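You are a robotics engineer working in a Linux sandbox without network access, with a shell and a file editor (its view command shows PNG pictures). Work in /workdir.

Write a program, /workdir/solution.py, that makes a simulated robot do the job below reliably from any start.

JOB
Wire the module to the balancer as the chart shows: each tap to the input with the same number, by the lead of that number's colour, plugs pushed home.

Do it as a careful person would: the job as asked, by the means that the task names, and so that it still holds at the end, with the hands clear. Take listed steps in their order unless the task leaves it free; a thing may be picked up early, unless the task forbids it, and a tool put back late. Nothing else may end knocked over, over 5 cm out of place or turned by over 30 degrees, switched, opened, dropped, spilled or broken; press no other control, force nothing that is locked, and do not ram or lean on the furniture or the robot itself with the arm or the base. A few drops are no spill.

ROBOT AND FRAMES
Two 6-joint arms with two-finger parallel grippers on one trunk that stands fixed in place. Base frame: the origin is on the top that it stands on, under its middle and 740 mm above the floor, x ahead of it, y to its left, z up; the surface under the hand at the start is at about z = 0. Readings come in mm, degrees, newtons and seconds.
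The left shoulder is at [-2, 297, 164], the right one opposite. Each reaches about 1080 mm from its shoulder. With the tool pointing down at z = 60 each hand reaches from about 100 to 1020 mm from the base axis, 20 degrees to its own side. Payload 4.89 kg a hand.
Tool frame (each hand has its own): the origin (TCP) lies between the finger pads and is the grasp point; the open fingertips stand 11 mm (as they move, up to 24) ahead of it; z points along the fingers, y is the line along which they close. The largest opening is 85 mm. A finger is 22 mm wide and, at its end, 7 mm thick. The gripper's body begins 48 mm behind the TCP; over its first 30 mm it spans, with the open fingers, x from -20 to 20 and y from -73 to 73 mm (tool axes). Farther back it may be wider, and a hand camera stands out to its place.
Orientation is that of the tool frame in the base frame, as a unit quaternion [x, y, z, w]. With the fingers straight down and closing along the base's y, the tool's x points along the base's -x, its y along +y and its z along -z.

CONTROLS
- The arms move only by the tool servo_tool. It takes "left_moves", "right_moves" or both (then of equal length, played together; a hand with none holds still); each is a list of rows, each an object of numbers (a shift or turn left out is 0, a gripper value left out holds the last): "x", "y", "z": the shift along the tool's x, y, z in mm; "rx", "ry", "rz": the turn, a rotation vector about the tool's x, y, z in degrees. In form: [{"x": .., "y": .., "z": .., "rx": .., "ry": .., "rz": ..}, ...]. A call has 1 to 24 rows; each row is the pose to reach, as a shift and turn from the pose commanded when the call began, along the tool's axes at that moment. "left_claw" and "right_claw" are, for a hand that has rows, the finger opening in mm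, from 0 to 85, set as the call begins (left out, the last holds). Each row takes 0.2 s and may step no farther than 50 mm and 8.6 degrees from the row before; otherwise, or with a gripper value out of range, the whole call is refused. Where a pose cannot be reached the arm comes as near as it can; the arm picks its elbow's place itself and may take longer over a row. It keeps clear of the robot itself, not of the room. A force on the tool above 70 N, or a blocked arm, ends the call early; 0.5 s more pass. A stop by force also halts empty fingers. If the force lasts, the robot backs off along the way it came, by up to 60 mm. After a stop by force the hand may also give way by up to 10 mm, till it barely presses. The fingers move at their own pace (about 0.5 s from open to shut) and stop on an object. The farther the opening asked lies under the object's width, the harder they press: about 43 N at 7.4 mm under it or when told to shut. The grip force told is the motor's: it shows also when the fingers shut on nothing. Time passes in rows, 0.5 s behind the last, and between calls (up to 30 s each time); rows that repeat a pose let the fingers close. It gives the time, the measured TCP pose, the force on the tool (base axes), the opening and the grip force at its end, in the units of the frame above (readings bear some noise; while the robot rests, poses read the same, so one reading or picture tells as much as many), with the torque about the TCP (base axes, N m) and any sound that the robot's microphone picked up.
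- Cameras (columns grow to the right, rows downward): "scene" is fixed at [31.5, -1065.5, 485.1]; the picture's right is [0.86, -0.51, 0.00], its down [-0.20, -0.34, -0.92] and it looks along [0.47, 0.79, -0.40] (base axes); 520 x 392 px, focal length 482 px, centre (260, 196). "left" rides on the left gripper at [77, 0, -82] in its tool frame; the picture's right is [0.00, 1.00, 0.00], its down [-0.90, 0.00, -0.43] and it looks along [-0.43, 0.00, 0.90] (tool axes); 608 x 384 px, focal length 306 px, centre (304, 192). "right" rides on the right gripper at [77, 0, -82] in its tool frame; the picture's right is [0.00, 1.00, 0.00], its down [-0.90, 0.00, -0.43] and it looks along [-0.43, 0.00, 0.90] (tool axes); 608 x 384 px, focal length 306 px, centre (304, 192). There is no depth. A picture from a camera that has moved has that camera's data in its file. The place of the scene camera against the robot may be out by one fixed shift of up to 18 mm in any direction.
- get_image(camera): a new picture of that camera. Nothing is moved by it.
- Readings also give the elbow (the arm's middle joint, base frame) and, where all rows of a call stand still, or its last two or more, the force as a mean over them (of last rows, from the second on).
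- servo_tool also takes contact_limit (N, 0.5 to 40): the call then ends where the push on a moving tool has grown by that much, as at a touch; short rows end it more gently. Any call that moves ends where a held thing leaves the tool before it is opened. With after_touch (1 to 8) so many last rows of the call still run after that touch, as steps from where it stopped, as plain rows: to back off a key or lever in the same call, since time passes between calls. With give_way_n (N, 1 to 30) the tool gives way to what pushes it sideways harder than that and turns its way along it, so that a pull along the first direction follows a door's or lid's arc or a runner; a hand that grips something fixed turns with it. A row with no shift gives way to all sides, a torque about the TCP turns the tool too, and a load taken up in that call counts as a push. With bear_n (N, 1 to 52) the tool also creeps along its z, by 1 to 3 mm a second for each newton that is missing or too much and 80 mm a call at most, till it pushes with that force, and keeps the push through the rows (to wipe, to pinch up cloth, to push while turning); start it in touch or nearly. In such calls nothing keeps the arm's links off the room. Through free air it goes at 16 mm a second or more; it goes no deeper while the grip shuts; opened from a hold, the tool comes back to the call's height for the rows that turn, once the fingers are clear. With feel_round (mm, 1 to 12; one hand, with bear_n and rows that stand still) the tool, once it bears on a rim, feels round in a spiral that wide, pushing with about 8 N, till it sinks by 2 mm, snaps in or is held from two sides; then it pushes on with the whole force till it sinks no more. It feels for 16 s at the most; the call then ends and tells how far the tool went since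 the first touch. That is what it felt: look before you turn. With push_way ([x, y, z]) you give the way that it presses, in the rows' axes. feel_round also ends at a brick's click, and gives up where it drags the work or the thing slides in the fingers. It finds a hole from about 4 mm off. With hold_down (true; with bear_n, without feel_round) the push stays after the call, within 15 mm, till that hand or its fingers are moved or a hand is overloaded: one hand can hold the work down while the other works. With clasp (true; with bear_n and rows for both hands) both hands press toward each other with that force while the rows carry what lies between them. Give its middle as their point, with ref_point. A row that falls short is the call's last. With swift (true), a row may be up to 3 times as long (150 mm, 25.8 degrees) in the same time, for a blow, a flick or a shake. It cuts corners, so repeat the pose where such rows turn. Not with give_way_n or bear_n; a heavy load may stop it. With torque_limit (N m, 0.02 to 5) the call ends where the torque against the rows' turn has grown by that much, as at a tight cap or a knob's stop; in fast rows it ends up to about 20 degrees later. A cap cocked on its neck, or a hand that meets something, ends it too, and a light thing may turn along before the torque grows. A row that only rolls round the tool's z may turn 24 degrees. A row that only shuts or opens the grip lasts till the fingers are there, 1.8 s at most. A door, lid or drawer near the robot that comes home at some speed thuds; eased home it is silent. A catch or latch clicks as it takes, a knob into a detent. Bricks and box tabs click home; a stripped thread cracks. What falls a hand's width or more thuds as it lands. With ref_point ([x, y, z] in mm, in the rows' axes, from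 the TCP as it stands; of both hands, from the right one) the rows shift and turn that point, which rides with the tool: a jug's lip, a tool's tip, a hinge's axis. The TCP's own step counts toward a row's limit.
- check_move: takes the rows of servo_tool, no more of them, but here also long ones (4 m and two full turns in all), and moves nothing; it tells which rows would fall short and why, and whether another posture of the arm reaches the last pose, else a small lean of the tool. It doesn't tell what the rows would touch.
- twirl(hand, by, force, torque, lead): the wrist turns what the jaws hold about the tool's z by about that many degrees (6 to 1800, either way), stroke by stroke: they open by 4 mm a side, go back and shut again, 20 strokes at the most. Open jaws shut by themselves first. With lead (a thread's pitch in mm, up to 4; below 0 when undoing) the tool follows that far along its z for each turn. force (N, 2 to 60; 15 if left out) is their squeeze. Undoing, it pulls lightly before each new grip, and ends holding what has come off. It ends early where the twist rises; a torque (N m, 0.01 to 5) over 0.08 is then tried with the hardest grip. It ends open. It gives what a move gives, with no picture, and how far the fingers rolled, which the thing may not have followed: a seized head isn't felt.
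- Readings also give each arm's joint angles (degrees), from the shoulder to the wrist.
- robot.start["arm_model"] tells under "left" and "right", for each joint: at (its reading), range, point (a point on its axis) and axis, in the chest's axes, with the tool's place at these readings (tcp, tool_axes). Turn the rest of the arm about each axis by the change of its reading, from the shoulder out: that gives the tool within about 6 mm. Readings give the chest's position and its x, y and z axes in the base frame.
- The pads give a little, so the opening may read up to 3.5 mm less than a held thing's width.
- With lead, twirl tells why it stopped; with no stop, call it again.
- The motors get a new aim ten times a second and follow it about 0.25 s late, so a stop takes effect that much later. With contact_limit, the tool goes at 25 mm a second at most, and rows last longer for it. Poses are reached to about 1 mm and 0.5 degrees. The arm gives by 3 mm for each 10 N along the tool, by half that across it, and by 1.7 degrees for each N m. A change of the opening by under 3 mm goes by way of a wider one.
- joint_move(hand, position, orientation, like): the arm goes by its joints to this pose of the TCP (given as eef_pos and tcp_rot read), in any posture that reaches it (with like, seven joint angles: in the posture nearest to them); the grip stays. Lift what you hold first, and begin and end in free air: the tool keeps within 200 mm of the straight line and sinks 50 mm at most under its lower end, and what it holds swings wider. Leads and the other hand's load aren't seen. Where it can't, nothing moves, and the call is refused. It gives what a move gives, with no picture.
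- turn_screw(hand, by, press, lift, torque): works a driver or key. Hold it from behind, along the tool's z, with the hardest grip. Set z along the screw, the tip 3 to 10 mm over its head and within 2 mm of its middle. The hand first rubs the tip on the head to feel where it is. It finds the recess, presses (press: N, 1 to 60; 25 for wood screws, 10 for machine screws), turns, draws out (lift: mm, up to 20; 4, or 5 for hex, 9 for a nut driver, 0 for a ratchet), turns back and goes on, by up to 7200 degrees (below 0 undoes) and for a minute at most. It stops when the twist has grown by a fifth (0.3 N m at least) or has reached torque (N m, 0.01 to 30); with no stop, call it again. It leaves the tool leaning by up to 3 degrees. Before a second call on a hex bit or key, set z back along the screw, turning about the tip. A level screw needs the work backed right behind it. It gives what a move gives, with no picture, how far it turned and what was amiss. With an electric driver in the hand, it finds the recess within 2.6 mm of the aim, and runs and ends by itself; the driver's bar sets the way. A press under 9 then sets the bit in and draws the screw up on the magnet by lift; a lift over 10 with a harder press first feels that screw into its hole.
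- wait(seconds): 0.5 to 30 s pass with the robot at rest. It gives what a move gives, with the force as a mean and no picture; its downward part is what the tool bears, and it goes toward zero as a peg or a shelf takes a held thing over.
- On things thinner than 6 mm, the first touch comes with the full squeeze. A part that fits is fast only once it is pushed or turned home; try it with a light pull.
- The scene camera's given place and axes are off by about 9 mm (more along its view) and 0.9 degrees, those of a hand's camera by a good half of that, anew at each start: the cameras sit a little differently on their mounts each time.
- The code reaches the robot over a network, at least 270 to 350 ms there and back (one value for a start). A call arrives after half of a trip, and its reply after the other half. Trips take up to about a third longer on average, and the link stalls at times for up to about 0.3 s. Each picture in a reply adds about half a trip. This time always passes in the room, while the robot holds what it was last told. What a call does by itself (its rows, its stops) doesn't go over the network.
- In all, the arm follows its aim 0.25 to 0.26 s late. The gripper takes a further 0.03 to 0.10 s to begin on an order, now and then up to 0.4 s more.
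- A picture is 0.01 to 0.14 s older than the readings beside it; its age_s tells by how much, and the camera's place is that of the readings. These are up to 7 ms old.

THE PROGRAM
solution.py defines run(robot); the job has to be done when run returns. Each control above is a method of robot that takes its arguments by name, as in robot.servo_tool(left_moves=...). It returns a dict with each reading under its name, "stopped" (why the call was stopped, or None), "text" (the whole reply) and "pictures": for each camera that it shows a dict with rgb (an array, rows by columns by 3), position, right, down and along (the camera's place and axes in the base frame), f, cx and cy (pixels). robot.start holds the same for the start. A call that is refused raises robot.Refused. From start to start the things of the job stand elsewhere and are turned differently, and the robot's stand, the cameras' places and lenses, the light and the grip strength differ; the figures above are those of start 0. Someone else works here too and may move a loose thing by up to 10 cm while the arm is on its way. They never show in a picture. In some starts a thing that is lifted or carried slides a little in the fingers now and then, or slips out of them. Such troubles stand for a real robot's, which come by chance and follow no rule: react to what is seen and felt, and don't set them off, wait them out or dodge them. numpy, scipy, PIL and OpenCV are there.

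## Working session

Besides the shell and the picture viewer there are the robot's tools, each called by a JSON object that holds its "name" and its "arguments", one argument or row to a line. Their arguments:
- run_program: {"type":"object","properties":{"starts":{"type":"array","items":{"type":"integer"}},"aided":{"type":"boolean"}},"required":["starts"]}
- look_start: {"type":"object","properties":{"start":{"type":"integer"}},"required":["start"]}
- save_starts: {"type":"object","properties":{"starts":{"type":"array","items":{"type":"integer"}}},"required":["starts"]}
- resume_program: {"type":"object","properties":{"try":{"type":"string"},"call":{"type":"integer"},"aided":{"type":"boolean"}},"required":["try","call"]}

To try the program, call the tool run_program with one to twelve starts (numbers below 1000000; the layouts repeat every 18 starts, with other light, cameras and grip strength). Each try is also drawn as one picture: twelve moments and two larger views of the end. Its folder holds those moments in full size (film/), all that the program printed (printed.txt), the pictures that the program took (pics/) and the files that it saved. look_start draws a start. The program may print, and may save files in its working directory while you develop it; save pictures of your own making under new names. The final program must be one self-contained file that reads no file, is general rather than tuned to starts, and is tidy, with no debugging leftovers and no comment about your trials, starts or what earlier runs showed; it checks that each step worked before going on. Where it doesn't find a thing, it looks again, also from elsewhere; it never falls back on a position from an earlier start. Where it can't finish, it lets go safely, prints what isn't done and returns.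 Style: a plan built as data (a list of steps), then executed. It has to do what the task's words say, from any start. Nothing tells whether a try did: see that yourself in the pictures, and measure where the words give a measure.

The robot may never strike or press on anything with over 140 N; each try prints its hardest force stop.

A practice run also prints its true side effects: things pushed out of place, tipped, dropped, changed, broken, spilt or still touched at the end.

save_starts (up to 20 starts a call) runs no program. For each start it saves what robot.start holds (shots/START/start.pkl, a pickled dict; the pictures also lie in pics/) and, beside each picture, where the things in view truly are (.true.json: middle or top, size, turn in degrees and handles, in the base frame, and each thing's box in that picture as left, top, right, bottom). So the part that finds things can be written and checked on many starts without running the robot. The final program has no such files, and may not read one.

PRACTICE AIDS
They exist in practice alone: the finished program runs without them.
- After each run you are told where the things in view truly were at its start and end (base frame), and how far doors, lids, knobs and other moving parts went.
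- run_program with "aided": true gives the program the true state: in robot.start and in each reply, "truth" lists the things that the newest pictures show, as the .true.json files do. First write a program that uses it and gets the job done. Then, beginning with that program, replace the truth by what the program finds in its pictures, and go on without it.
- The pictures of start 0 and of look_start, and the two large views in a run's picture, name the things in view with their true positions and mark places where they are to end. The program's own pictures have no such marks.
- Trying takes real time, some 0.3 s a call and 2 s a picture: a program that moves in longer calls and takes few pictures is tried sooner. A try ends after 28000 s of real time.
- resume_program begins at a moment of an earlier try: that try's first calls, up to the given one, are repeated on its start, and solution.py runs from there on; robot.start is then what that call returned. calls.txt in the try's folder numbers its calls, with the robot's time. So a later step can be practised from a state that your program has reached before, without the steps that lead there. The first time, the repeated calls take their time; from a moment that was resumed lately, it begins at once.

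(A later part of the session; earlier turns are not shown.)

{"name": "run_program", "arguments": {
  "starts": [0,1,2,3,4,5,6,7,8,9,10,11]
}}

```text
start 0: the program ran to its end; ended at 46 s after 31 calls; force stops 0; side effects: none; picture: runs/009_start0/film.png
truly, at the start (base frame, mm): black lead middle [334.0, 79.0, 18.0]; black plug middle [503.0, 103.0, 31.0], turned 148.0 degrees; brown lead middle [420.0, 208.0, 4.0]; brown plug middle [539.0, 188.0, 9.0], turned -52.0 degrees; brown plug middle [284.0, 283.0, 7.0], turned -123.0 degrees; red lead middle [399.0, 62.0, 18.0]; red plug middle [532.0, 24.0, 14.0], turned 133.0 degrees; red plug middle [260.0, 17.0, 31.0], turned 90.0 degrees; orange lead middle [432.0, 62.0, 18.0]; orange plug middle [531.0, 49.0, 8.0], turned -34.0 degrees; orange plug middle [260.0, 59.0, 31.0], turned 90.0 degrees; yellow lead middle [348.0, -516.0, 15.0]; yellow plug middle [480.0, -459.0, 31.0], turned 90.0 degrees; yellow plug middle [204.0, -484.0, 8.0], turned -16.0 degrees; green lead middle [520.0, -397.0, 21.0]; green plug middle [650.0, -441.0, 7.0], turned -64.0 degrees
truly, at the end (base frame, mm): black lead middle [334.0, 79.0, 18.0]; black plug middle [503.0, 103.0, 31.0], turned 148.0 degrees; brown lead middle [420.0, 208.0, 4.0]; brown plug middle [539.0, 188.0, 9.0], turned -52.0 degrees; brown plug middle [284.0, 283.0, 7.0], turned -123.0 degrees; red lead middle [399.0, 62.0, 18.0]; red plug middle [532.0, 24.0, 14.0], turned 133.0 degrees; red plug middle [260.0, 17.0, 31.0], turned 90.0 degrees; orange lead middle [432.0, 62.0, 18.0]; orange plug middle [531.0, 49.0, 8.0], turned -34.0 degrees; yellow lead middle [348.0, -516.0, 15.0]; yellow plug middle [480.0, -459.0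, 31.0], turned 90.0 degrees; yellow plug middle [204.0, -484.0, 8.0], turned -16.0 degrees; green lead middle [520.0, -397.0, 21.0]; green plug middle [650.0, -441.0, 7.0], turned -64.0 degrees; green plug middle [401.0, -360.0, 7.0], turned -138.0 degrees
{'module': array([ 4.48936479e+02, -1.61502776e+02, -6.30683312e-02]), 'balancer': None}
0.5 {'module': [449.177, -156.531, -0.054], 'balancer': [275.984, -199.345, 0.006]} [[2.9, 1.2, 4.7], [1.6, 4.1, 8.5]] 0.8

start 1: the program ran to its end; ended at 45 s after 31 calls; force stops 0; side effects: none; picture: runs/009_start1/film.png
truly, at the start (base frame, mm): black lead middle [288.0, 301.0, 16.0]; black plug middle [430.0, 251.0, 31.0], turned 90.0 degrees; black plug middle [164.0, 235.0, 7.0], turned 8.0 degrees; brown lead middle [287.0, 331.0, 15.0]; brown plug middle [430.0, 293.0, 31.0], turned 90.0 degrees; red lead middle [269.0, 188.0, 10.0]; red plug middle [356.0, 199.0, 7.0], turned 41.0 degrees; red plug middle [151.0, 150.0, 7.0], turned -149.0 degrees; orange lead middle [298.0, 238.0, 12.0]; orange plug middle [430.0, 209.0, 31.0], turned 90.0 degrees; orange plug middle [185.0, 183.0, 31.0], turned 57.0 degrees; yellow lead middle [377.0, -319.0, 19.0]; yellow plug middle [501.0, -306.0, 7.0], turned 117.0 degrees; yellow plug middle [210.0, -309.0, 31.0], turned 90.0 degrees; green lead middle [318.0, -304.0, 11.0]; green plug middle [397.0, -316.0, 12.0], turned -63.0 degrees
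truly, at the end (base frame, mm): black lead middle [288.0, 301.0, 16.0]; black plug middle [430.0, 251.0, 31.0], turned 90.0 degrees; black plug middle [164.0, 235.0, 7.0], turned 8.0 degrees; brown lead middle [287.0, 331.0, 15.0]; brown plug middle [430.0, 293.0, 31.0], turned 90.0 degrees; brown plug middle [150.0, 283.0, 8.0], turned 55.0 degrees; red lead middle [269.0, 188.0, 10.0]; red plug middle [356.0, 199.0, 7.0], turned 41.0 degrees; red plug middle [151.0, 150.0, 7.0], turned -149.0 degrees; orange lead middle [298.0, 238.0, 12.0]; orange plug middle [430.0, 209.0, 31.0], turned 90.0 degrees; orange plug middle [185.0, 183.0, 31.0], turned 57.0 degrees; yellow lead middle [377.0, -319.0, 19.0]; yellow plug middle [501.0, -306.0, 7.0], turned 117.0 degrees; yellow plug middle [210.0, -309.0, 31.0], turned 90.0 degrees; green lead middle [318.0, -304.0, 11.0]
{'module': array([ 4.12061340e+02, -9.82248352e+01, -1.93646366e-02]), 'balancer': array([ 2.21832681e+02, -5.51960267e+01,  1.19322512e-02])}
0.49 {'module': [413.689, -93.973, -0.019], 'balancer': [224.155, -50.915, 0.018]} [[-3.3, -4.4, 18.5], [-4.7, 3.5, 1.9]] 0.84

start 2: the program ran to its end; ended at 46 s after 31 calls; force stops 0; side effects: none; picture: runs/009_start2/film.png
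truly, at the start (base frame, mm): black lead middle [402.0, 141.0, 15.0]; black plug middle [530.0, 90.0, 7.0], turned 61.0 degrees; black plug middle [236.0, 93.0, 31.0], turned 129.0 degrees; brown lead middle [255.0, 162.0, 5.0]; brown plug middle [373.0, 85.0, 10.0], turned 92.0 degrees; brown plug middle [103.0, 160.0, 7.0], turned -22.0 degrees; red lead middle [407.0, 64.0, 13.0]; red plug middle [538.0, -7.0, 8.0], turned 161.0 degrees; red plug middle [303.0, 39.0, 7.0], turned 160.0 degrees; orange lead middle [314.0, 104.0, 19.0]; orange plug middle [480.0, 59.0, 31.0], turned 90.0 degrees; orange plug middle [215.0, 50.0, 12.0], turned -87.0 degrees; yellow lead middle [413.0, -466.0, 24.0]; yellow plug middle [543.0, -459.0, 7.0], turned 5.0 degrees; green lead middle [275.0, -349.0, 42.0]; blue lead middle [329.0, -660.0, 5.0]
truly, at the end (base frame, mm): black lead middle [402.0, 141.0, 15.0]; black plug middle [530.0, 90.0, 7.0], turned 61.0 degrees; black plug middle [236.0, 93.0, 31.0], turned 129.0 degrees; brown lead middle [255.0, 162.0, 5.0]; brown plug middle [373.0, 85.0, 10.0], turned 92.0 degrees; brown plug middle [103.0, 160.0, 7.0], turned -22.0 degrees; red lead middle [407.0, 64.0, 13.0]; red plug middle [538.0, -7.0, 8.0], turned 161.0 degrees; red plug middle [303.0, 39.0, 7.0], turned 160.0 degrees; orange lead middle [314.0, 104.0, 19.0]; orange plug middle [480.0, 59.0, 31.0], turned 90.0 degrees; orange plug middle [215.0, 50.0, 12.0], turned -87.0 degrees; yellow lead middle [413.0, -466.0, 24.0]; yellow plug middle [543.0, -459.0, 7.0], turned 5.0 degrees; green lead middle [275.0, -349.0, 42.0]; green plug middle [326.0, -285.0, 8.0], turned -173.0 degrees
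{'module': array([ 4.53526140e+02, -2.16352957e+02,  7.60167803e-02]), 'balancer': array([ 2.75805462e+02, -2.09763033e+02, -4.35078603e-03])}
0.52 {'module': [451.728, -206.196, 0.078], 'balancer': [275.557, -199.672, -0.0]} [[-0.0, -0.8, -3.2], [3.7, -4.0, 2.8]] 0.83

start 3: the program ran to its end; ended at 43 s after 31 calls; force stops 0; side effects: none; picture: runs/009_start3/film.png
truly, at the start (base frame, mm): black lead middle [446.0, 332.0, 22.0]; black plug middle [564.0, 306.0, 7.0], turned -160.0 degrees; black plug middle [260.0, 301.0, 31.0], turned 90.0 degrees; brown lead middle [403.0, 402.0, 8.0]; brown plug middle [485.0, 419.0, 8.0], turned 7.0 degrees; red lead middle [424.0, 182.0, 4.0]; red plug middle [487.0, 171.0, 10.0], turned -26.0 degrees; red plug middle [343.0, 79.0, 7.0], turned 68.0 degrees; orange lead middle [401.0, 321.0, 15.0]; orange plug middle [545.0, 285.0, 7.0], turned -176.0 degrees; orange plug middle [260.0, 259.0, 31.0], turned 89.0 degrees; yellow lead middle [406.0, -256.0, 21.0]; yellow plug middle [531.0, -272.0, 7.0], turned -167.0 degrees; yellow plug middle [223.0, -257.0, 14.0], turned -60.0 degrees; green lead middle [377.0, -213.0, 21.0]; green plug middle [541.0, -188.0, 8.0], turned -133.0 degrees
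truly, at the end (base frame, mm): black lead middle [446.0, 332.0, 22.0]; black plug middle [564.0, 306.0, 7.0], turned -160.0 degrees; brown lead middle [403.0, 402.0, 8.0]; brown plug middle [485.0, 419.0, 8.0], turned 7.0 degrees; red lead middle [424.0, 182.0, 4.0]; red plug middle [487.0, 171.0, 10.0], turned -26.0 degrees; red plug middle [343.0, 79.0, 7.0], turned 68.0 degrees; orange lead middle [401.0, 321.0, 15.0]; orange plug middle [545.0, 285.0, 7.0], turned -176.0 degrees; orange plug middle [260.0, 259.0, 31.0], turned 89.0 degrees; yellow lead middle [406.0, -256.0, 21.0]; yellow plug middle [531.0, -272.0, 7.0], turned -167.0 degrees; yellow plug middle [223.0, -257.0, 14.0], turned -60.0 degrees; green lead middle [377.0, -213.0, 21.0]; green plug middle [541.0, -188.0, 8.0], turned -133.0 degrees; green plug middle [248.0, -154.0, 8.0], turned -3.0 degrees
{'module': array([ 4.54526424e+02, -9.03997516e-02,  1.27320931e-02]), 'balancer': array([ 2.71860691e+02, -1.12721334e-01,  3.51698876e-03])}
0.58 {'module': [457.998, -1.125, 0.008], 'balancer': [274.789, -0.063, -0.003]} [[-0.4, 0.4, 5.3], [-0.1, -1.7, -3.9]] 0.7

start 4: the program ran to its end; ended at 43 s after 31 calls; force stops 0; side effects: none; picture: runs/009_start4/film.png
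truly, at the start (base frame, mm): black lead middle [414.0, 538.0, 16.0]; black plug middle [574.0, 490.0, 7.0], turned 168.0 degrees; black plug middle [260.0, 501.0, 31.0], turned 90.0 degrees; brown lead middle [428.0, 659.0, 3.0]; brown plug middle [280.0, 611.0, 7.0], turned 36.0 degrees; red lead middle [272.0, 398.0, 16.0]; red plug middle [391.0, 423.0, 7.0], turned -114.0 degrees; red plug middle [172.0, 283.0, 7.0], turned 37.0 degrees; orange lead middle [395.0, 516.0, 14.0]; orange plug middle [539.0, 469.0, 8.0], turned 171.0 degrees; orange plug middle [260.0, 459.0, 31.0], turned 90.0 degrees; yellow lead middle [294.0, -65.0, 27.0]; yellow plug middle [480.0, -59.0, 31.0], turned 90.0 degrees; yellow plug middle [187.0, -48.0, 7.0], turned -34.0 degrees; green lead middle [233.0, 30.0, 17.0]; green plug middle [327.0, 31.0, 7.0], turned -47.0 degrees
truly, at the end (base frame, mm): black lead middle [414.0, 538.0, 16.0]; black plug middle [574.0, 490.0, 7.0], turned 168.0 degrees; black plug middle [260.0, 501.0, 31.0], turned 90.0 degrees; brown lead middle [428.0, 659.0, 3.0]; brown plug middle [536.0, 564.0, 7.0], turned 100.0 degrees; red lead middle [272.0, 398.0, 16.0]; red plug middle [391.0, 423.0, 7.0], turned -114.0 degrees; red plug middle [172.0, 283.0, 7.0], turned 37.0 degrees; orange lead middle [395.0, 516.0, 14.0]; orange plug middle [539.0, 469.0, 8.0], turned 171.0 degrees; orange plug middle [260.0, 459.0, 31.0], turned 90.0 degrees; yellow lead middle [294.0, -65.0, 27.0]; yellow plug middle [480.0, -59.0, 31.0], turned 90.0 degrees; green lead middle [233.0, 30.0, 17.0]; green plug middle [327.0, 31.0, 7.0], turned -47.0 degrees; blue lead middle [400.0, -202.0, 7.0]
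{'module': array([ 4.46405801e+02,  2.32139932e+02, -2.00133632e-01]), 'balancer': None}
0.44 {'module': [446.818, 230.735, -0.203], 'balancer': [275.397, 199.705, -0.001]} [[-4.2, -3.3, -1.5], [-4.6, -3.8, -4.3]] 0.8

start 5: the program ran to its end; ended at 42 s after 31 calls; force stops 0; side effects: none; picture: runs/009_start5/film.png
truly, at the start (base frame, mm): black lead middle [320.0, 410.0, 12.0]; black plug middle [430.0, 351.0, 31.0], turned 90.0 degrees; black plug middle [210.0, 351.0, 31.0], turned 90.0 degrees; brown lead middle [383.0, 424.0, 10.0]; brown plug middle [490.0, 370.0, 7.0], turned -149.0 degrees; brown plug middle [210.0, 393.0, 31.0], turned 90.0 degrees; red lead middle [367.0, 302.0, 18.0]; red plug middle [359.0, 233.0, 8.0], turned -35.0 degrees; red plug middle [263.0, 280.0, 7.0], turned 25.0 degrees; orange lead middle [370.0, 322.0, 18.0]; orange plug middle [504.0, 297.0, 7.0], turned -111.0 degrees; orange plug middle [210.0, 309.0, 31.0], turned 90.0 degrees; yellow lead middle [271.0, -248.0, 21.0]; yellow plug middle [430.0, -209.0, 31.0], turned 90.0 degrees; yellow plug middle [131.0, -208.0, 7.0], turned -20.0 degrees; green lead middle [272.0, -205.0, 20.0]
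truly, at the end (base frame, mm): black lead middle [320.0, 410.0, 12.0]; black plug middle [430.0, 351.0, 31.0], turned 90.0 degrees; black plug middle [210.0, 351.0, 31.0], turned 90.0 degrees; brown lead middle [383.0, 424.0, 10.0]; brown plug middle [490.0, 370.0, 7.0], turned -149.0 degrees; brown plug middle [210.0, 393.0, 31.0], turned 90.0 degrees; red lead middle [367.0, 302.0, 18.0]; red plug middle [359.0, 233.0, 8.0], turned -35.0 degrees; red plug middle [263.0, 280.0, 7.0], turned 25.0 degrees; orange lead middle [370.0, 322.0, 18.0]; orange plug middle [504.0, 297.0, 7.0], turned -111.0 degrees; orange plug middle [210.0, 309.0, 31.0], turned 90.0 degrees; yellow lead middle [271.0, -248.0, 21.0]; yellow plug middle [430.0, -209.0, 31.0], turned 90.0 degrees; yellow plug middle [131.0, -208.0, 7.0], turned -20.0 degrees; green lead middle [272.0, -205.0, 20.0]
{'module': array([ 4.23623260e+02,  3.22323167e+01, -9.20762768e-03]), 'balancer': None}
0.57 {'module': [420.551, 29.58, -0.018], 'balancer': [225.019, 50.877, -0.008]} [[5.7, -3.0, -3.1], [1.0, -2.9, -0.2]] 0.78

start 6: the program ran to its end; ended at 43 s after 31 calls; force stops 0; side effects: none; picture: runs/009_start6/film.png
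truly, at the start (base frame, mm): black lead middle [295.0, 518.0, 18.0]; black plug middle [480.0, 501.0, 31.0], turned 90.0 degrees; black plug middle [173.0, 547.0, 8.0], turned -144.0 degrees; brown lead middle [385.0, 598.0, 10.0]; brown plug middle [523.0, 576.0, 8.0], turned -105.0 degrees; brown plug middle [267.0, 684.0, 7.0], turned -116.0 degrees; red lead middle [273.0, 428.0, 16.0]; red plug middle [332.0, 397.0, 8.0], turned -100.0 degrees; red plug middle [214.0, 361.0, 7.0], turned -157.0 degrees; orange lead middle [343.0, 511.0, 14.0]; orange plug middle [480.0, 459.0, 31.0], turned 90.0 degrees; orange plug middle [198.0, 468.0, 8.0], turned 30.0 degrees; yellow lead middle [343.0, -109.0, 14.0]; yellow plug middle [480.0, -59.0, 31.0], turned 90.0 degrees; yellow plug middle [205.0, -42.0, 8.0], turned -53.0 degrees; green lead middle [318.0, -26.0, 19.0]
truly, at the end (base frame, mm): black lead middle [295.0, 518.0, 18.0]; black plug middle [480.0, 501.0, 31.0], turned 90.0 degrees; brown lead middle [385.0, 598.0, 10.0]; brown plug middle [523.0, 576.0, 8.0], turned -105.0 degrees; red lead middle [273.0, 428.0, 16.0]; orange lead middle [343.0, 511.0, 14.0]; orange plug middle [480.0, 459.0, 31.0], turned 90.0 degrees; yellow lead middle [343.0, -109.0, 14.0]; yellow plug middle [480.0, -59.0, 31.0], turned 90.0 degrees; green lead middle [318.0, -26.0, 19.0]; green plug middle [448.0, 33.0, 7.0], turned -24.0 degrees; blue lead middle [278.0, -127.0, 8.0]; blue plug middle [375.0, -43.0, 9.0], turned 161.0 degrees; white lead middle [370.0, -160.0, 12.0]; white plug middle [480.0, -101.0, 31.0], turned 90.0 degrees; white plug middle [260.0, -101.0, 31.0], turned 90.0 degrees
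{'module': array([4.43930761e+02, 2.16099253e+02, 8.01559786e-02]), 'balancer': array([ 2.80483673e+02,  1.98046529e+02, -7.81679082e-04])}
0.46 {'module': [437.826, 219.223, 0.088], 'balancer': [274.406, 200.044, 0.006]} [[-0.5, 0.9, -3.8], [3.5, -5.0, -0.9]] 0.78

start 7: the program ran to its end; ended at 42 s after 31 calls; force stops 0; side effects: none; picture: runs/009_start7/film.png
truly, at the start (base frame, mm): black lead middle [290.0, 293.0, 19.0]; black plug middle [480.0, 301.0, 31.0], turned 90.0 degrees; black plug middle [164.0, 311.0, 8.0], turned -143.0 degrees; brown lead middle [357.0, 419.0, 8.0]; brown plug middle [480.0, 343.0, 31.0], turned 90.0 degrees; brown plug middle [207.0, 390.0, 7.0], turned 38.0 degrees; red lead middle [257.0, 110.0, 3.0]; red plug middle [386.0, 71.0, 8.0], turned -168.0 degrees; orange lead middle [278.0, 232.0, 11.0]; orange plug middle [381.0, 202.0, 7.0], turned -113.0 degrees; orange plug middle [171.0, 224.0, 8.0], turned -56.0 degrees; yellow lead middle [370.0, -318.0, 12.0]; yellow plug middle [480.0, -259.0, 31.0], turned 90.0 degrees; yellow plug middle [260.0, -259.0, 31.0], turned 90.0 degrees; green lead middle [388.0, -151.0, 9.0]; green plug middle [515.0, -166.0, 7.0], turned -115.0 degrees
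truly, at the end (base frame, mm): black lead middle [290.0, 293.0, 19.0]; black plug middle [480.0, 301.0, 31.0], turned 90.0 degrees; brown lead middle [357.0, 419.0, 8.0]; brown plug middle [480.0, 343.0, 31.0], turned 90.0 degrees; red lead middle [257.0, 110.0, 3.0]; red plug middle [386.0, 71.0, 8.0], turned -168.0 degrees; orange lead middle [278.0, 232.0, 11.0]; orange plug middle [381.0, 202.0, 7.0], turned -113.0 degrees; yellow lead middle [370.0, -318.0, 12.0]; yellow plug middle [480.0, -259.0, 31.0], turned 90.0 degrees; yellow plug middle [260.0, -259.0, 31.0], turned 90.0 degrees; green lead middle [388.0, -151.0, 9.0]; green plug middle [515.0, -166.0, 7.0], turned -115.0 degrees; green plug middle [245.0, -168.0, 7.0], turned -156.0 degrees; blue lead middle [440.0, -380.0, 6.0]; blue plug middle [583.0, -409.0, 7.0], turned -121.0 degrees
{'module': array([ 4.69479610e+02, -6.26082021e+00, -3.93200803e-03]), 'balancer': None}
0.65 {'module': [463.793, 0.652, 0.01], 'balancer': [273.98, -1.262, 0.01]} [[0.2, -2.4, -0.7], [1.7, -1.8, 2.2]] 0.75

start 8: the program ran to its end; ended at 47 s after 31 calls; force stops 0; side effects: none; picture: runs/009_start8/film.png
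truly, at the start (base frame, mm): black lead middle [384.0, 354.0, 13.0]; black plug middle [516.0, 309.0, 17.0], turned 27.0 degrees; black plug middle [260.0, 301.0, 31.0], turned 90.0 degrees; brown lead middle [366.0, 348.0, 12.0]; brown plug middle [482.0, 400.0, 9.0], turned -32.0 degrees; brown plug middle [186.0, 292.0, 8.0], turned 9.0 degrees; red lead middle [434.0, 221.0, 11.0]; red plug middle [530.0, 183.0, 7.0], turned -115.0 degrees; red plug middle [392.0, 196.0, 7.0], turned 104.0 degrees; orange lead middle [395.0, 260.0, 24.0]; orange plug middle [543.0, 282.0, 7.0], turned -169.0 degrees; orange plug middle [228.0, 237.0, 25.0], turned 0.0 degrees; yellow lead middle [418.0, -312.0, 23.0]; yellow plug middle [543.0, -281.0, 7.0], turned -149.0 degrees; yellow plug middle [260.0, -259.0, 31.0], turned 90.0 degrees; green lead middle [437.0, -207.0, 29.0]
truly, at the end (base frame, mm): black lead middle [384.0, 354.0, 13.0]; black plug middle [516.0, 309.0, 17.0], turned 27.0 degrees; black plug middle [260.0, 301.0, 31.0], turned 90.0 degrees; brown lead middle [366.0, 348.0, 12.0]; brown plug middle [482.0, 400.0, 9.0], turned -32.0 degrees; brown plug middle [186.0, 292.0, 8.0], turned 9.0 degrees; red lead middle [434.0, 221.0, 11.0]; red plug middle [530.0, 183.0, 7.0], turned -115.0 degrees; red plug middle [392.0, 196.0, 7.0], turned 104.0 degrees; orange lead middle [395.0, 260.0, 24.0]; orange plug middle [543.0, 282.0, 7.0], turned -169.0 degrees; orange plug middle [228.0, 237.0, 25.0], turned 0.0 degrees; yellow lead middle [418.0, -312.0, 23.0]; yellow plug middle [543.0, -281.0, 7.0], turned -149.0 degrees; yellow plug middle [260.0, -259.0, 31.0], turned 90.0 degrees; green lead middle [437.0, -207.0, 29.0]
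{'module': array([4.31368199e+02, 9.94936145e+00, 1.35223319e-01]), 'balancer': array([ 2.65012746e+02, -1.52148861e+00,  7.67993362e-03])}
0.62 {'module': [438.426, 9.062, 0.124], 'balancer': [274.383, -0.525, -0.003]} [[1.0, 4.4, 13.0], [1.1, -0.1, 3.2]] 0.82

start 9: the program ran to its end; ended at 42 s after 31 calls; force stops 0; side effects: none; picture: runs/009_start9/film.png
truly, at the start (base frame, mm): black lead middle [336.0, 245.0, 16.0]; black plug middle [480.0, 201.0, 31.0], turned 90.0 degrees; black plug middle [191.0, 181.0, 8.0], turned 30.0 degrees; brown lead middle [247.0, 227.0, 16.0]; brown plug middle [363.0, 125.0, 10.0], turned 128.0 degrees; brown plug middle [116.0, 279.0, 7.0], turned -80.0 degrees; red lead middle [359.0, 116.0, 24.0]; red plug middle [523.0, 122.0, 8.0], turned 126.0 degrees; orange lead middle [370.0, 218.0, 12.0]; orange plug middle [480.0, 159.0, 31.0], turned 90.0 degrees; orange plug middle [260.0, 159.0, 31.0], turned 90.0 degrees; yellow lead middle [370.0, -418.0, 12.0]; yellow plug middle [480.0, -359.0, 31.0], turned 90.0 degrees; yellow plug middle [260.0, -359.0, 31.0], turned 90.0 degrees; green lead middle [416.0, -284.0, 18.0]; green plug middle [568.0, -338.0, 7.0], turned 108.0 degrees
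truly, at the end (base frame, mm): black lead middle [336.0, 245.0, 16.0]; black plug middle [480.0, 201.0, 31.0], turned 90.0 degrees; black plug middle [191.0, 181.0, 8.0], turned 30.0 degrees; brown lead middle [247.0, 227.0, 16.0]; brown plug middle [363.0, 125.0, 10.0], turned 128.0 degrees; red lead middle [359.0, 116.0, 24.0]; red plug middle [523.0, 122.0, 8.0], turned 126.0 degrees; orange lead middle [370.0, 218.0, 12.0]; orange plug middle [480.0, 159.0, 31.0], turned 90.0 degrees; orange plug middle [260.0, 159.0, 31.0], turned 90.0 degrees; yellow lead middle [370.0, -418.0, 12.0]; yellow plug middle [480.0, -359.0, 31.0], turned 90.0 degrees; yellow plug middle [260.0, -359.0, 31.0], turned 90.0 degrees; green lead middle [416.0, -284.0, 18.0]; green plug middle [568.0, -338.0, 7.0], turned 108.0 degrees; green plug middle [316.0, -262.0, 7.0], turned -39.0 degrees
{'module': array([ 4.37968332e+02, -8.63428242e+01, -8.55481247e-02]), 'balancer': None}
0.6 {'module': [438.231, -88.884, -0.088], 'balancer': [274.919, -100.327, -0.003]} [[-3.2, 9.4, -3.5], [5.9, 0.7, -5.4]] 0.9

start 10: the program ran to its end; ended at 44 s after 31 calls; force stops 0; side effects: none; picture: runs/009_start10/film.png
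truly, at the start (base frame, mm): black lead middle [307.0, 293.0, 17.0]; black plug middle [480.0, 251.0, 31.0], turned 90.0 degrees; black plug middle [207.0, 272.0, 7.0], turned 8.0 degrees; brown lead middle [335.0, 355.0, 8.0]; brown plug middle [480.0, 293.0, 31.0], turned 90.0 degrees; brown plug middle [174.0, 324.0, 7.0], turned 31.0 degrees; red lead middle [295.0, 122.0, 13.0]; red plug middle [392.0, 122.0, 7.0], turned -76.0 degrees; red plug middle [174.0, 77.0, 8.0], turned -16.0 degrees; orange lead middle [330.0, 215.0, 14.0]; orange plug middle [480.0, 209.0, 31.0], turned 90.0 degrees; orange plug middle [211.0, 197.0, 8.0], turned -81.0 degrees; yellow lead middle [329.0, -323.0, 17.0]; yellow plug middle [480.0, -309.0, 31.0], turned 90.0 degrees; yellow plug middle [217.0, -283.0, 8.0], turned 60.0 degrees; green lead middle [290.0, -238.0, 15.0]
truly, at the end (base frame, mm): black lead middle [307.0, 293.0, 17.0]; black plug middle [480.0, 251.0, 31.0], turned 90.0 degrees; black plug middle [207.0, 272.0, 7.0], turned 8.0 degrees; brown lead middle [335.0, 355.0, 8.0]; brown plug middle [480.0, 293.0, 31.0], turned 90.0 degrees; brown plug middle [174.0, 324.0, 7.0], turned 31.0 degrees; red lead middle [295.0, 122.0, 13.0]; red plug middle [392.0, 122.0, 7.0], turned -76.0 degrees; red plug middle [174.0, 77.0, 8.0], turned -16.0 degrees; orange lead middle [330.0, 215.0, 14.0]; orange plug middle [480.0, 209.0, 31.0], turned 90.0 degrees; orange plug middle [211.0, 197.0, 8.0], turned -81.0 degrees; yellow lead middle [329.0, -323.0, 17.0]; yellow plug middle [480.0, -309.0, 31.0], turned 90.0 degrees; yellow plug middle [217.0, -283.0, 8.0], turned 60.0 degrees; green lead middle [290.0, -238.0, 15.0]
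{'module': array([ 4.38838926e+02, -5.31749250e+01, -2.27782794e-01]), 'balancer': array([ 2.75813221e+02, -4.93153542e+01, -9.29797121e-03])}
0.35 {'module': [438.625, -53.054, -0.224], 'balancer': [275.63, -49.567, -0.005]} [[-4.0, -3.7, 1.1], [-2.8, -2.2, 0.3]] 0.82

start 11: the program ran to its end; ended at 42 s after 31 calls; force stops 0; side effects: none; picture: runs/009_start11/film.png
truly, at the start (base frame, mm): black lead middle [328.0, 351.0, 19.0]; black plug middle [480.0, 301.0, 31.0], turned 90.0 degrees; black plug middle [236.0, 304.0, 31.0], turned -118.0 degrees; brown lead middle [368.0, 382.0, 11.0]; brown plug middle [531.0, 303.0, 8.0], turned -158.0 degrees; brown plug middle [243.0, 411.0, 7.0], turned 120.0 degrees; red lead middle [356.0, 226.0, 8.0]; red plug middle [375.0, 155.0, 7.0], turned -167.0 degrees; red plug middle [321.0, 173.0, 7.0], turned -2.0 degrees; orange lead middle [343.0, 249.0, 17.0]; orange plug middle [504.0, 254.0, 31.0], turned 94.0 degrees; orange plug middle [237.0, 234.0, 31.0], turned -19.0 degrees; yellow lead middle [302.0, -283.0, 22.0]; yellow plug middle [480.0, -259.0, 31.0], turned 90.0 degrees; yellow plug middle [199.0, -285.0, 7.0], turned -9.0 degrees; green lead middle [274.0, -51.0, 36.0]
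truly, at the end (base frame, mm): black lead middle [328.0, 351.0, 19.0]; black plug middle [480.0, 301.0, 31.0], turned 90.0 degrees; black plug middle [236.0, 304.0, 31.0], turned -118.0 degrees; brown lead middle [368.0, 382.0, 11.0]; brown plug middle [531.0, 303.0, 8.0], turned -158.0 degrees; brown plug middle [243.0, 411.0, 7.0], turned 120.0 degrees; red lead middle [356.0, 226.0, 8.0]; red plug middle [375.0, 155.0, 7.0], turned -167.0 degrees; red plug middle [321.0, 173.0, 7.0], turned -2.0 degrees; orange lead middle [343.0, 249.0, 17.0]; orange plug middle [504.0, 254.0, 31.0], turned 94.0 degrees; orange plug middle [237.0, 234.0, 31.0], turned -19.0 degrees; yellow lead middle [302.0, -283.0, 22.0]; yellow plug middle [480.0, -259.0, 31.0], turned 90.0 degrees; yellow plug middle [199.0, -285.0, 7.0], turned -9.0 degrees; green lead middle [274.0, -51.0, 36.0]
{'module': array([4.42946056e+02, 1.36164267e+01, 5.27273407e-03]), 'balancer': None}
0.44 {'module': [444.149, 19.42, 0.008], 'balancer': [275.485, -0.801, 0.013]} [[-8.3, -4.3, -2.8], [-1.1, -0.5, -3.0]] 0.88
```

```bash
cd /workdir && ls && cat src/p1_body.py
```

```text
ba0.py
build.py
calib0.pkl
e1.py
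exp_base.py
kin0.py
lib.py
mont.py
pics
rect.py
runs
shots
solution.py
src
start0
v
"""Wire the module to the balancer: eight leads, sixteen right-angle banana plugs.

A plug that stands is taken from above.  A plug that lies is taken by its pin and passed
in the air to the other hand, which then holds it pin-down.  A plug that cannot be taken
either way is first moved to a free place.  Lengths are in mm, poses are 4 x 4 matrices.
"""
import itertools
from collections import namedtuple

import cv2
import numpy as np
from scipy import ndimage
from scipy.optimize import least_squares, linear_sum_assignment
from scipy.spatial.transform import Rotation

HANDS = ("left", "right")
OTHER = {"left": "right", "right": "left"}
SIDE = {"left": 1.0, "right": -1.0}
UP = np.array([0.0, 0.0, 1.0])
DOWN = np.diag([-1.0, 1.0, -1.0])


class Trouble(Exception):
    """A step did not work out; the caller looks again and tries another way."""


# ---------------------------------------------------------------- poses

def pose(position=(0, 0, 0), axes=np.eye(3)):
    T = np.eye(4)
    T[:3, :3], T[:3, 3] = axes, position
    return T


def turn(axis, degrees):
    return Rotation.from_rotvec(unit(axis) * degrees, degrees=True).as_matrix()


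def unit(v):
    v = np.asarray(v, float)
    return v / (np.linalg.norm(v, axis=-1, keepdims=True) + 1e-12)


def frame(z, x):
    """Axes with the given z, and x as near to the given one as it can be."""
    z = unit(z)
    x = unit(x - z * np.dot(x, z))
    return np.column_stack([x, np.cross(z, x), z])


def inverse(T):
    return pose(-T[:3, :3].T @ T[:3, 3], T[:3, :3].T)


def carry(T, points):
    return np.asarray(points) @ T[:3, :3].T + T[:3, 3]


def shifted(T, by):
    return pose(T[:3, 3] + by, T[:3, :3])


def backed(T, by):
    return shifted(T, -by * T[:3, 2])


def angle_between(A, B):
    return np.degrees(np.arccos(np.clip((np.sum(A[:3, :3] * B[:3, :3]) - 1) / 2, -1, 1)))


def distance(a, b):
    return float(np.linalg.norm(np.subtract(a, b)))


def dots(a, b):
    return np.sum(a * b, axis=-1)


class Box:
    """A solid box: the pose of its middle and its size."""

    def __init__(self, T, size):
        self.T, self.half = T, np.asarray(size, float) / 2

    def gap(self, points):
        """Signed distance of the points from the box."""
        q = np.abs((points - self.T[:3, 3]) @ self.T[:3, :3]) - self.half
        return np.linalg.norm(np.maximum(q, 0), axis=-1) + np.minimum(q.max(axis=-1), 0)

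    def corners(self):
        return carry(self.T, np.array(list(itertools.product((-1, 1), repeat=3))) * self.half)

    def hides(self, eye, points):
        """Which of the points the box hides from the eye."""
        a = (eye - self.T[:3, 3]) @ self.T[:3, :3]
        d = (points - eye) @ self.T[:3, :3] + 1e-9
        t0, t1 = (-self.half - a) / d, (self.half - a) / d
        enter, leave = np.minimum(t0, t1).max(axis=-1), np.maximum(t0, t1).min(axis=-1)
        return (enter < leave) & (enter < 0.995) & (leave > 0)


# ---------------------------------------------------------------- the robot's body

SHOULDER = np.array([60.0, -420.0, 164.0])
UPPER_ARM, FOREARM, WRIST_ASIDE, WRIST_OUT, TOOL_LENGTH = 425.0, 392.0, 134.0, 100.0, 242.0
JOINT_LOW = np.array([-165, -90, 12, -60, 14, -172])
JOINT_HIGH = np.array([165, 105, 158, 265, 166, 172])
LINK_RADII = np.array([80, 68, 64, 50, 48, 48, 48, 50, 62, 62, 44, 42, 42, 42, 44, 44, 44, 44, 44, 42, 42])
FOOT_BALLS = 2


def solve_arm(hand, poses):
    """Joint angles, whether they are within the arm's limits, and the middles of balls that cover its links."""
    poses = np.asarray(poses).reshape(-1, 4, 4)
    mirror = np.array([1.0, -SIDE[hand], 1.0])
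    x, z, p = (poses[:, :3, k] * mirror for k in (0, 2, 3))
    wrist = p - TOOL_LENGTH * z - SHOULDER
    radius = np.hypot(wrist[:, 0], wrist[:, 1])
    q1 = np.arctan2(wrist[:, 1], wrist[:, 0]) - np.arcsin(np.minimum(WRIST_ASIDE / radius, 1))
    out = np.column_stack([np.cos(q1), np.sin(q1), 0 * q1])
    aside = np.cross(UP, out)
    n = unit(np.cross(z, aside))
    end = wrist - WRIST_OUT * n - WRIST_ASIDE * aside
    far, high = dots(end, out), end[:, 2]
    bend = (far ** 2 + high ** 2 - UPPER_ARM ** 2 - FOREARM ** 2) / (2 * UPPER_ARM * FOREARM)
    q3 = np.arccos(np.clip(bend, -1, 1))
    q2 = np.arctan2(far, high) - np.arctan2(FOREARM * np.sin(q3), UPPER_ARM + FOREARM * np.cos(q3))
    q4 = q2 + q3 + np.arctan2(n[:, 2], dots(n, out))
    q5 = np.arccos(np.clip(dots(z, aside), -1, 1))
    q6 = np.arctan2(dots(np.cross(-n, x), z), dots(-n, x))
    q = np.degrees(np.column_stack([q1, q2, q3, q4, q5, q6]))
    ok = (radius > WRIST_ASIDE + 25) & np.all((q > JOINT_LOW) & (q < JOINT_HIGH), axis=1)
    elbow = UPPER_ARM * (np.sin(q2)[:, None] * out + np.cos(q2)[:, None] * UP)
    balls = [0 * out - 110 * UP, 0 * out]
    balls += [138 * aside + t * elbow for t in np.linspace(0, 1, 7)]
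    balls += [elbow + t * (end - elbow) for t in np.linspace(0, 1, 6)]
    balls += [end - 20 * aside, end + 70 * aside, wrist - 115 * n, wrist - 15 * z, wrist + 40 * z, wrist + 85 * z]
    return q, ok, (np.stack(balls, axis=1) + SHOULDER) * mirror


def with_roll(hand, position, z, roll):
    """The tool pose with this place and axis in which the last joint stands at the given angle."""
    T = pose(position, frame(z, np.cross(z, [0.3, 0.9, 0.31])))
    T[:3, :3] = turn(z, (roll - solve_arm(hand, T)[0][0, 5]) * -SIDE[hand]) @ T[:3, :3]
    return T


def fingertip(opening):
    """How far the fingertips stand ahead of the TCP."""
    return 23.8 - 57.0 + np.sqrt(57.0 ** 2 - max(opening / 2 - 5, 0) ** 2)


def hand_balls(opening):
    """Balls that cover the hand, as rows of x, y, z, radius in the tool frame; the fingers come first."""
    h, tip = opening / 2, fingertip(opening)
    balls = []
    for s in (-1, 1):
        balls += [(x, s * (h + 3.2), tip - z, 3.2) for x in (-8, 0, 8) for z in (3.2, 12, 24)]
        balls += [(x, s * (h + 9), tip - z, 4.2) for x in (-4, 4) for z in (10, 22, 34)]
    for s in (-1, 1):
        balls += [(x, s * (h + y), tip - z, 10) for x in (-5, 5) for y, z in ((8, 46), (23, 51))]
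        balls += [(0, s * (h / 2 + 38), -50, 15), (0, s * (h / 4 + 52), -72, 15), (0, s * (h / 2 + 10), -52, 20)]
    balls += [(0, -22, -82, 24), (0, 22, -82, 24), (0, 0, -128, 42), (-42, 0, -94, 20), (-42, 0, -114, 20),
              (81, 0, -101, 23), (53, 0, -116, 10)]
    return np.array(balls, float)


FINGER_BALLS = 30


def hand_gap(points, opening):
    """Distance of points (tool frame) from the fingers and their linkage."""
    h, tip = opening / 2, fingertip(opening)
    x, y, z = np.abs(points[..., 0]), np.abs(points[..., 1]), points[..., 2]
    gaps = []
    for half_x, y0, y1, z0, z1 in ((11, h, h + 6.5, tip - 38, tip), (8, h, h + 13, tip - 42, tip - 6),
                                   (15, h, h + 33, tip - 62, tip - 42), (20, -1, 70, -150, tip - 62)):
        qx, qy, qz = x - half_x, np.maximum(y0 - y, y - y1), np.maximum(z0 - z, z - z1)
        outside = np.sqrt(np.maximum(qx, 0) ** 2 + np.maximum(qy, 0) ** 2 + np.maximum(qz, 0) ** 2)
        gaps.append(outside + np.minimum(np.maximum(np.maximum(qx, qy), qz), 0))
    return np.min(gaps, axis=0)


Posture = namedtuple("Posture", "joints ok links hand radii")


def posture(hand, poses, opening):
    poses = np.asarray(poses).reshape(-1, 4, 4)
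    joints, ok, links = solve_arm(hand, poses)
    balls = hand_balls(opening)
    placed = balls[:, :3] @ poses[:, :3, :3].transpose(0, 2, 1) + poses[:, None, :3, 3]
    return Posture(joints, ok, links, placed, balls[:, 3])


def ball_gap(a, radii_a, b, radii_b):
    """For each pose, the least distance between two sets of balls."""
    squares = dots(a, a)[:, :, None] + dots(b, b)[:, None, :] - 2 * a @ b.transpose(0, 2, 1)
    return (np.sqrt(np.maximum(squares, 0)) - radii_a[:, None] - radii_b).min(axis=(1, 2))


MAST = np.array([[10, 0, 35, 70], [-50, 0, 90, 60]] + [[-80 - 22 * k, 0, 160 + 70 * k, 45] for k in range(10)], float)


def self_gap(a):
    """How far the hand and wrist are from their own arm and from the mast, beyond what they must keep."""
    ends = np.concatenate([a.hand[:, 3::6], a.hand[:, -7:], a.links[:, -6:]], axis=1)
    radii = np.concatenate([a.radii[3::6], a.radii[-7:], LINK_RADII[-6:]])
    own = ball_gap(ends, radii, a.links[:, :7], LINK_RADII[:7]) - 22
    forearm = ball_gap(a.hand[:, -7:], a.radii[-7:], a.links[:, 9:14], LINK_RADII[9:14]) - 12
    body = np.concatenate([ends, a.links[:, FOOT_BALLS:-6]], axis=1)
    mast = ball_gap(body, np.concatenate([radii, LINK_RADII[FOOT_BALLS:-6]]), MAST[None, :, :3], MAST[:, 3]) - 15
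    return np.minimum(np.minimum(own, forearm), mast)


def arms_gap(a, b):
    """How far two arms are from each other, beyond what they must keep; fingers may meet."""
    n = FINGER_BALLS
    return np.min([ball_gap(a.links, LINK_RADII, b.links, LINK_RADII) - 30,
                   ball_gap(a.links, LINK_RADII, b.hand[:, ::2], b.radii[::2]) - 25,
                   ball_gap(a.hand[:, ::2], a.radii[::2], b.links, LINK_RADII) - 25,
                   ball_gap(a.hand[:, n:], a.radii[n:], b.hand, b.radii) - 6,
                   ball_gap(a.hand[:, :n], a.radii[:n], b.hand[:, n:], b.radii[n:]) - 6], axis=0)


def room_gap(a, solids, margin):
    """How far an arm is from the bench and the solids, beyond the margin (links keep more)."""
    links, radii = a.links[:, FOOT_BALLS + 1:], LINK_RADII[FOOT_BALLS + 1:] + 15
    middles = np.concatenate([a.hand, links], axis=1)
    radii = np.concatenate([a.radii + margin, radii])
    gap = (middles[..., 2] - radii).min(axis=1)
    for solid in solids:
        gap = np.minimum(gap, (solid.gap(middles) - radii).min(axis=1))
    return gap
```

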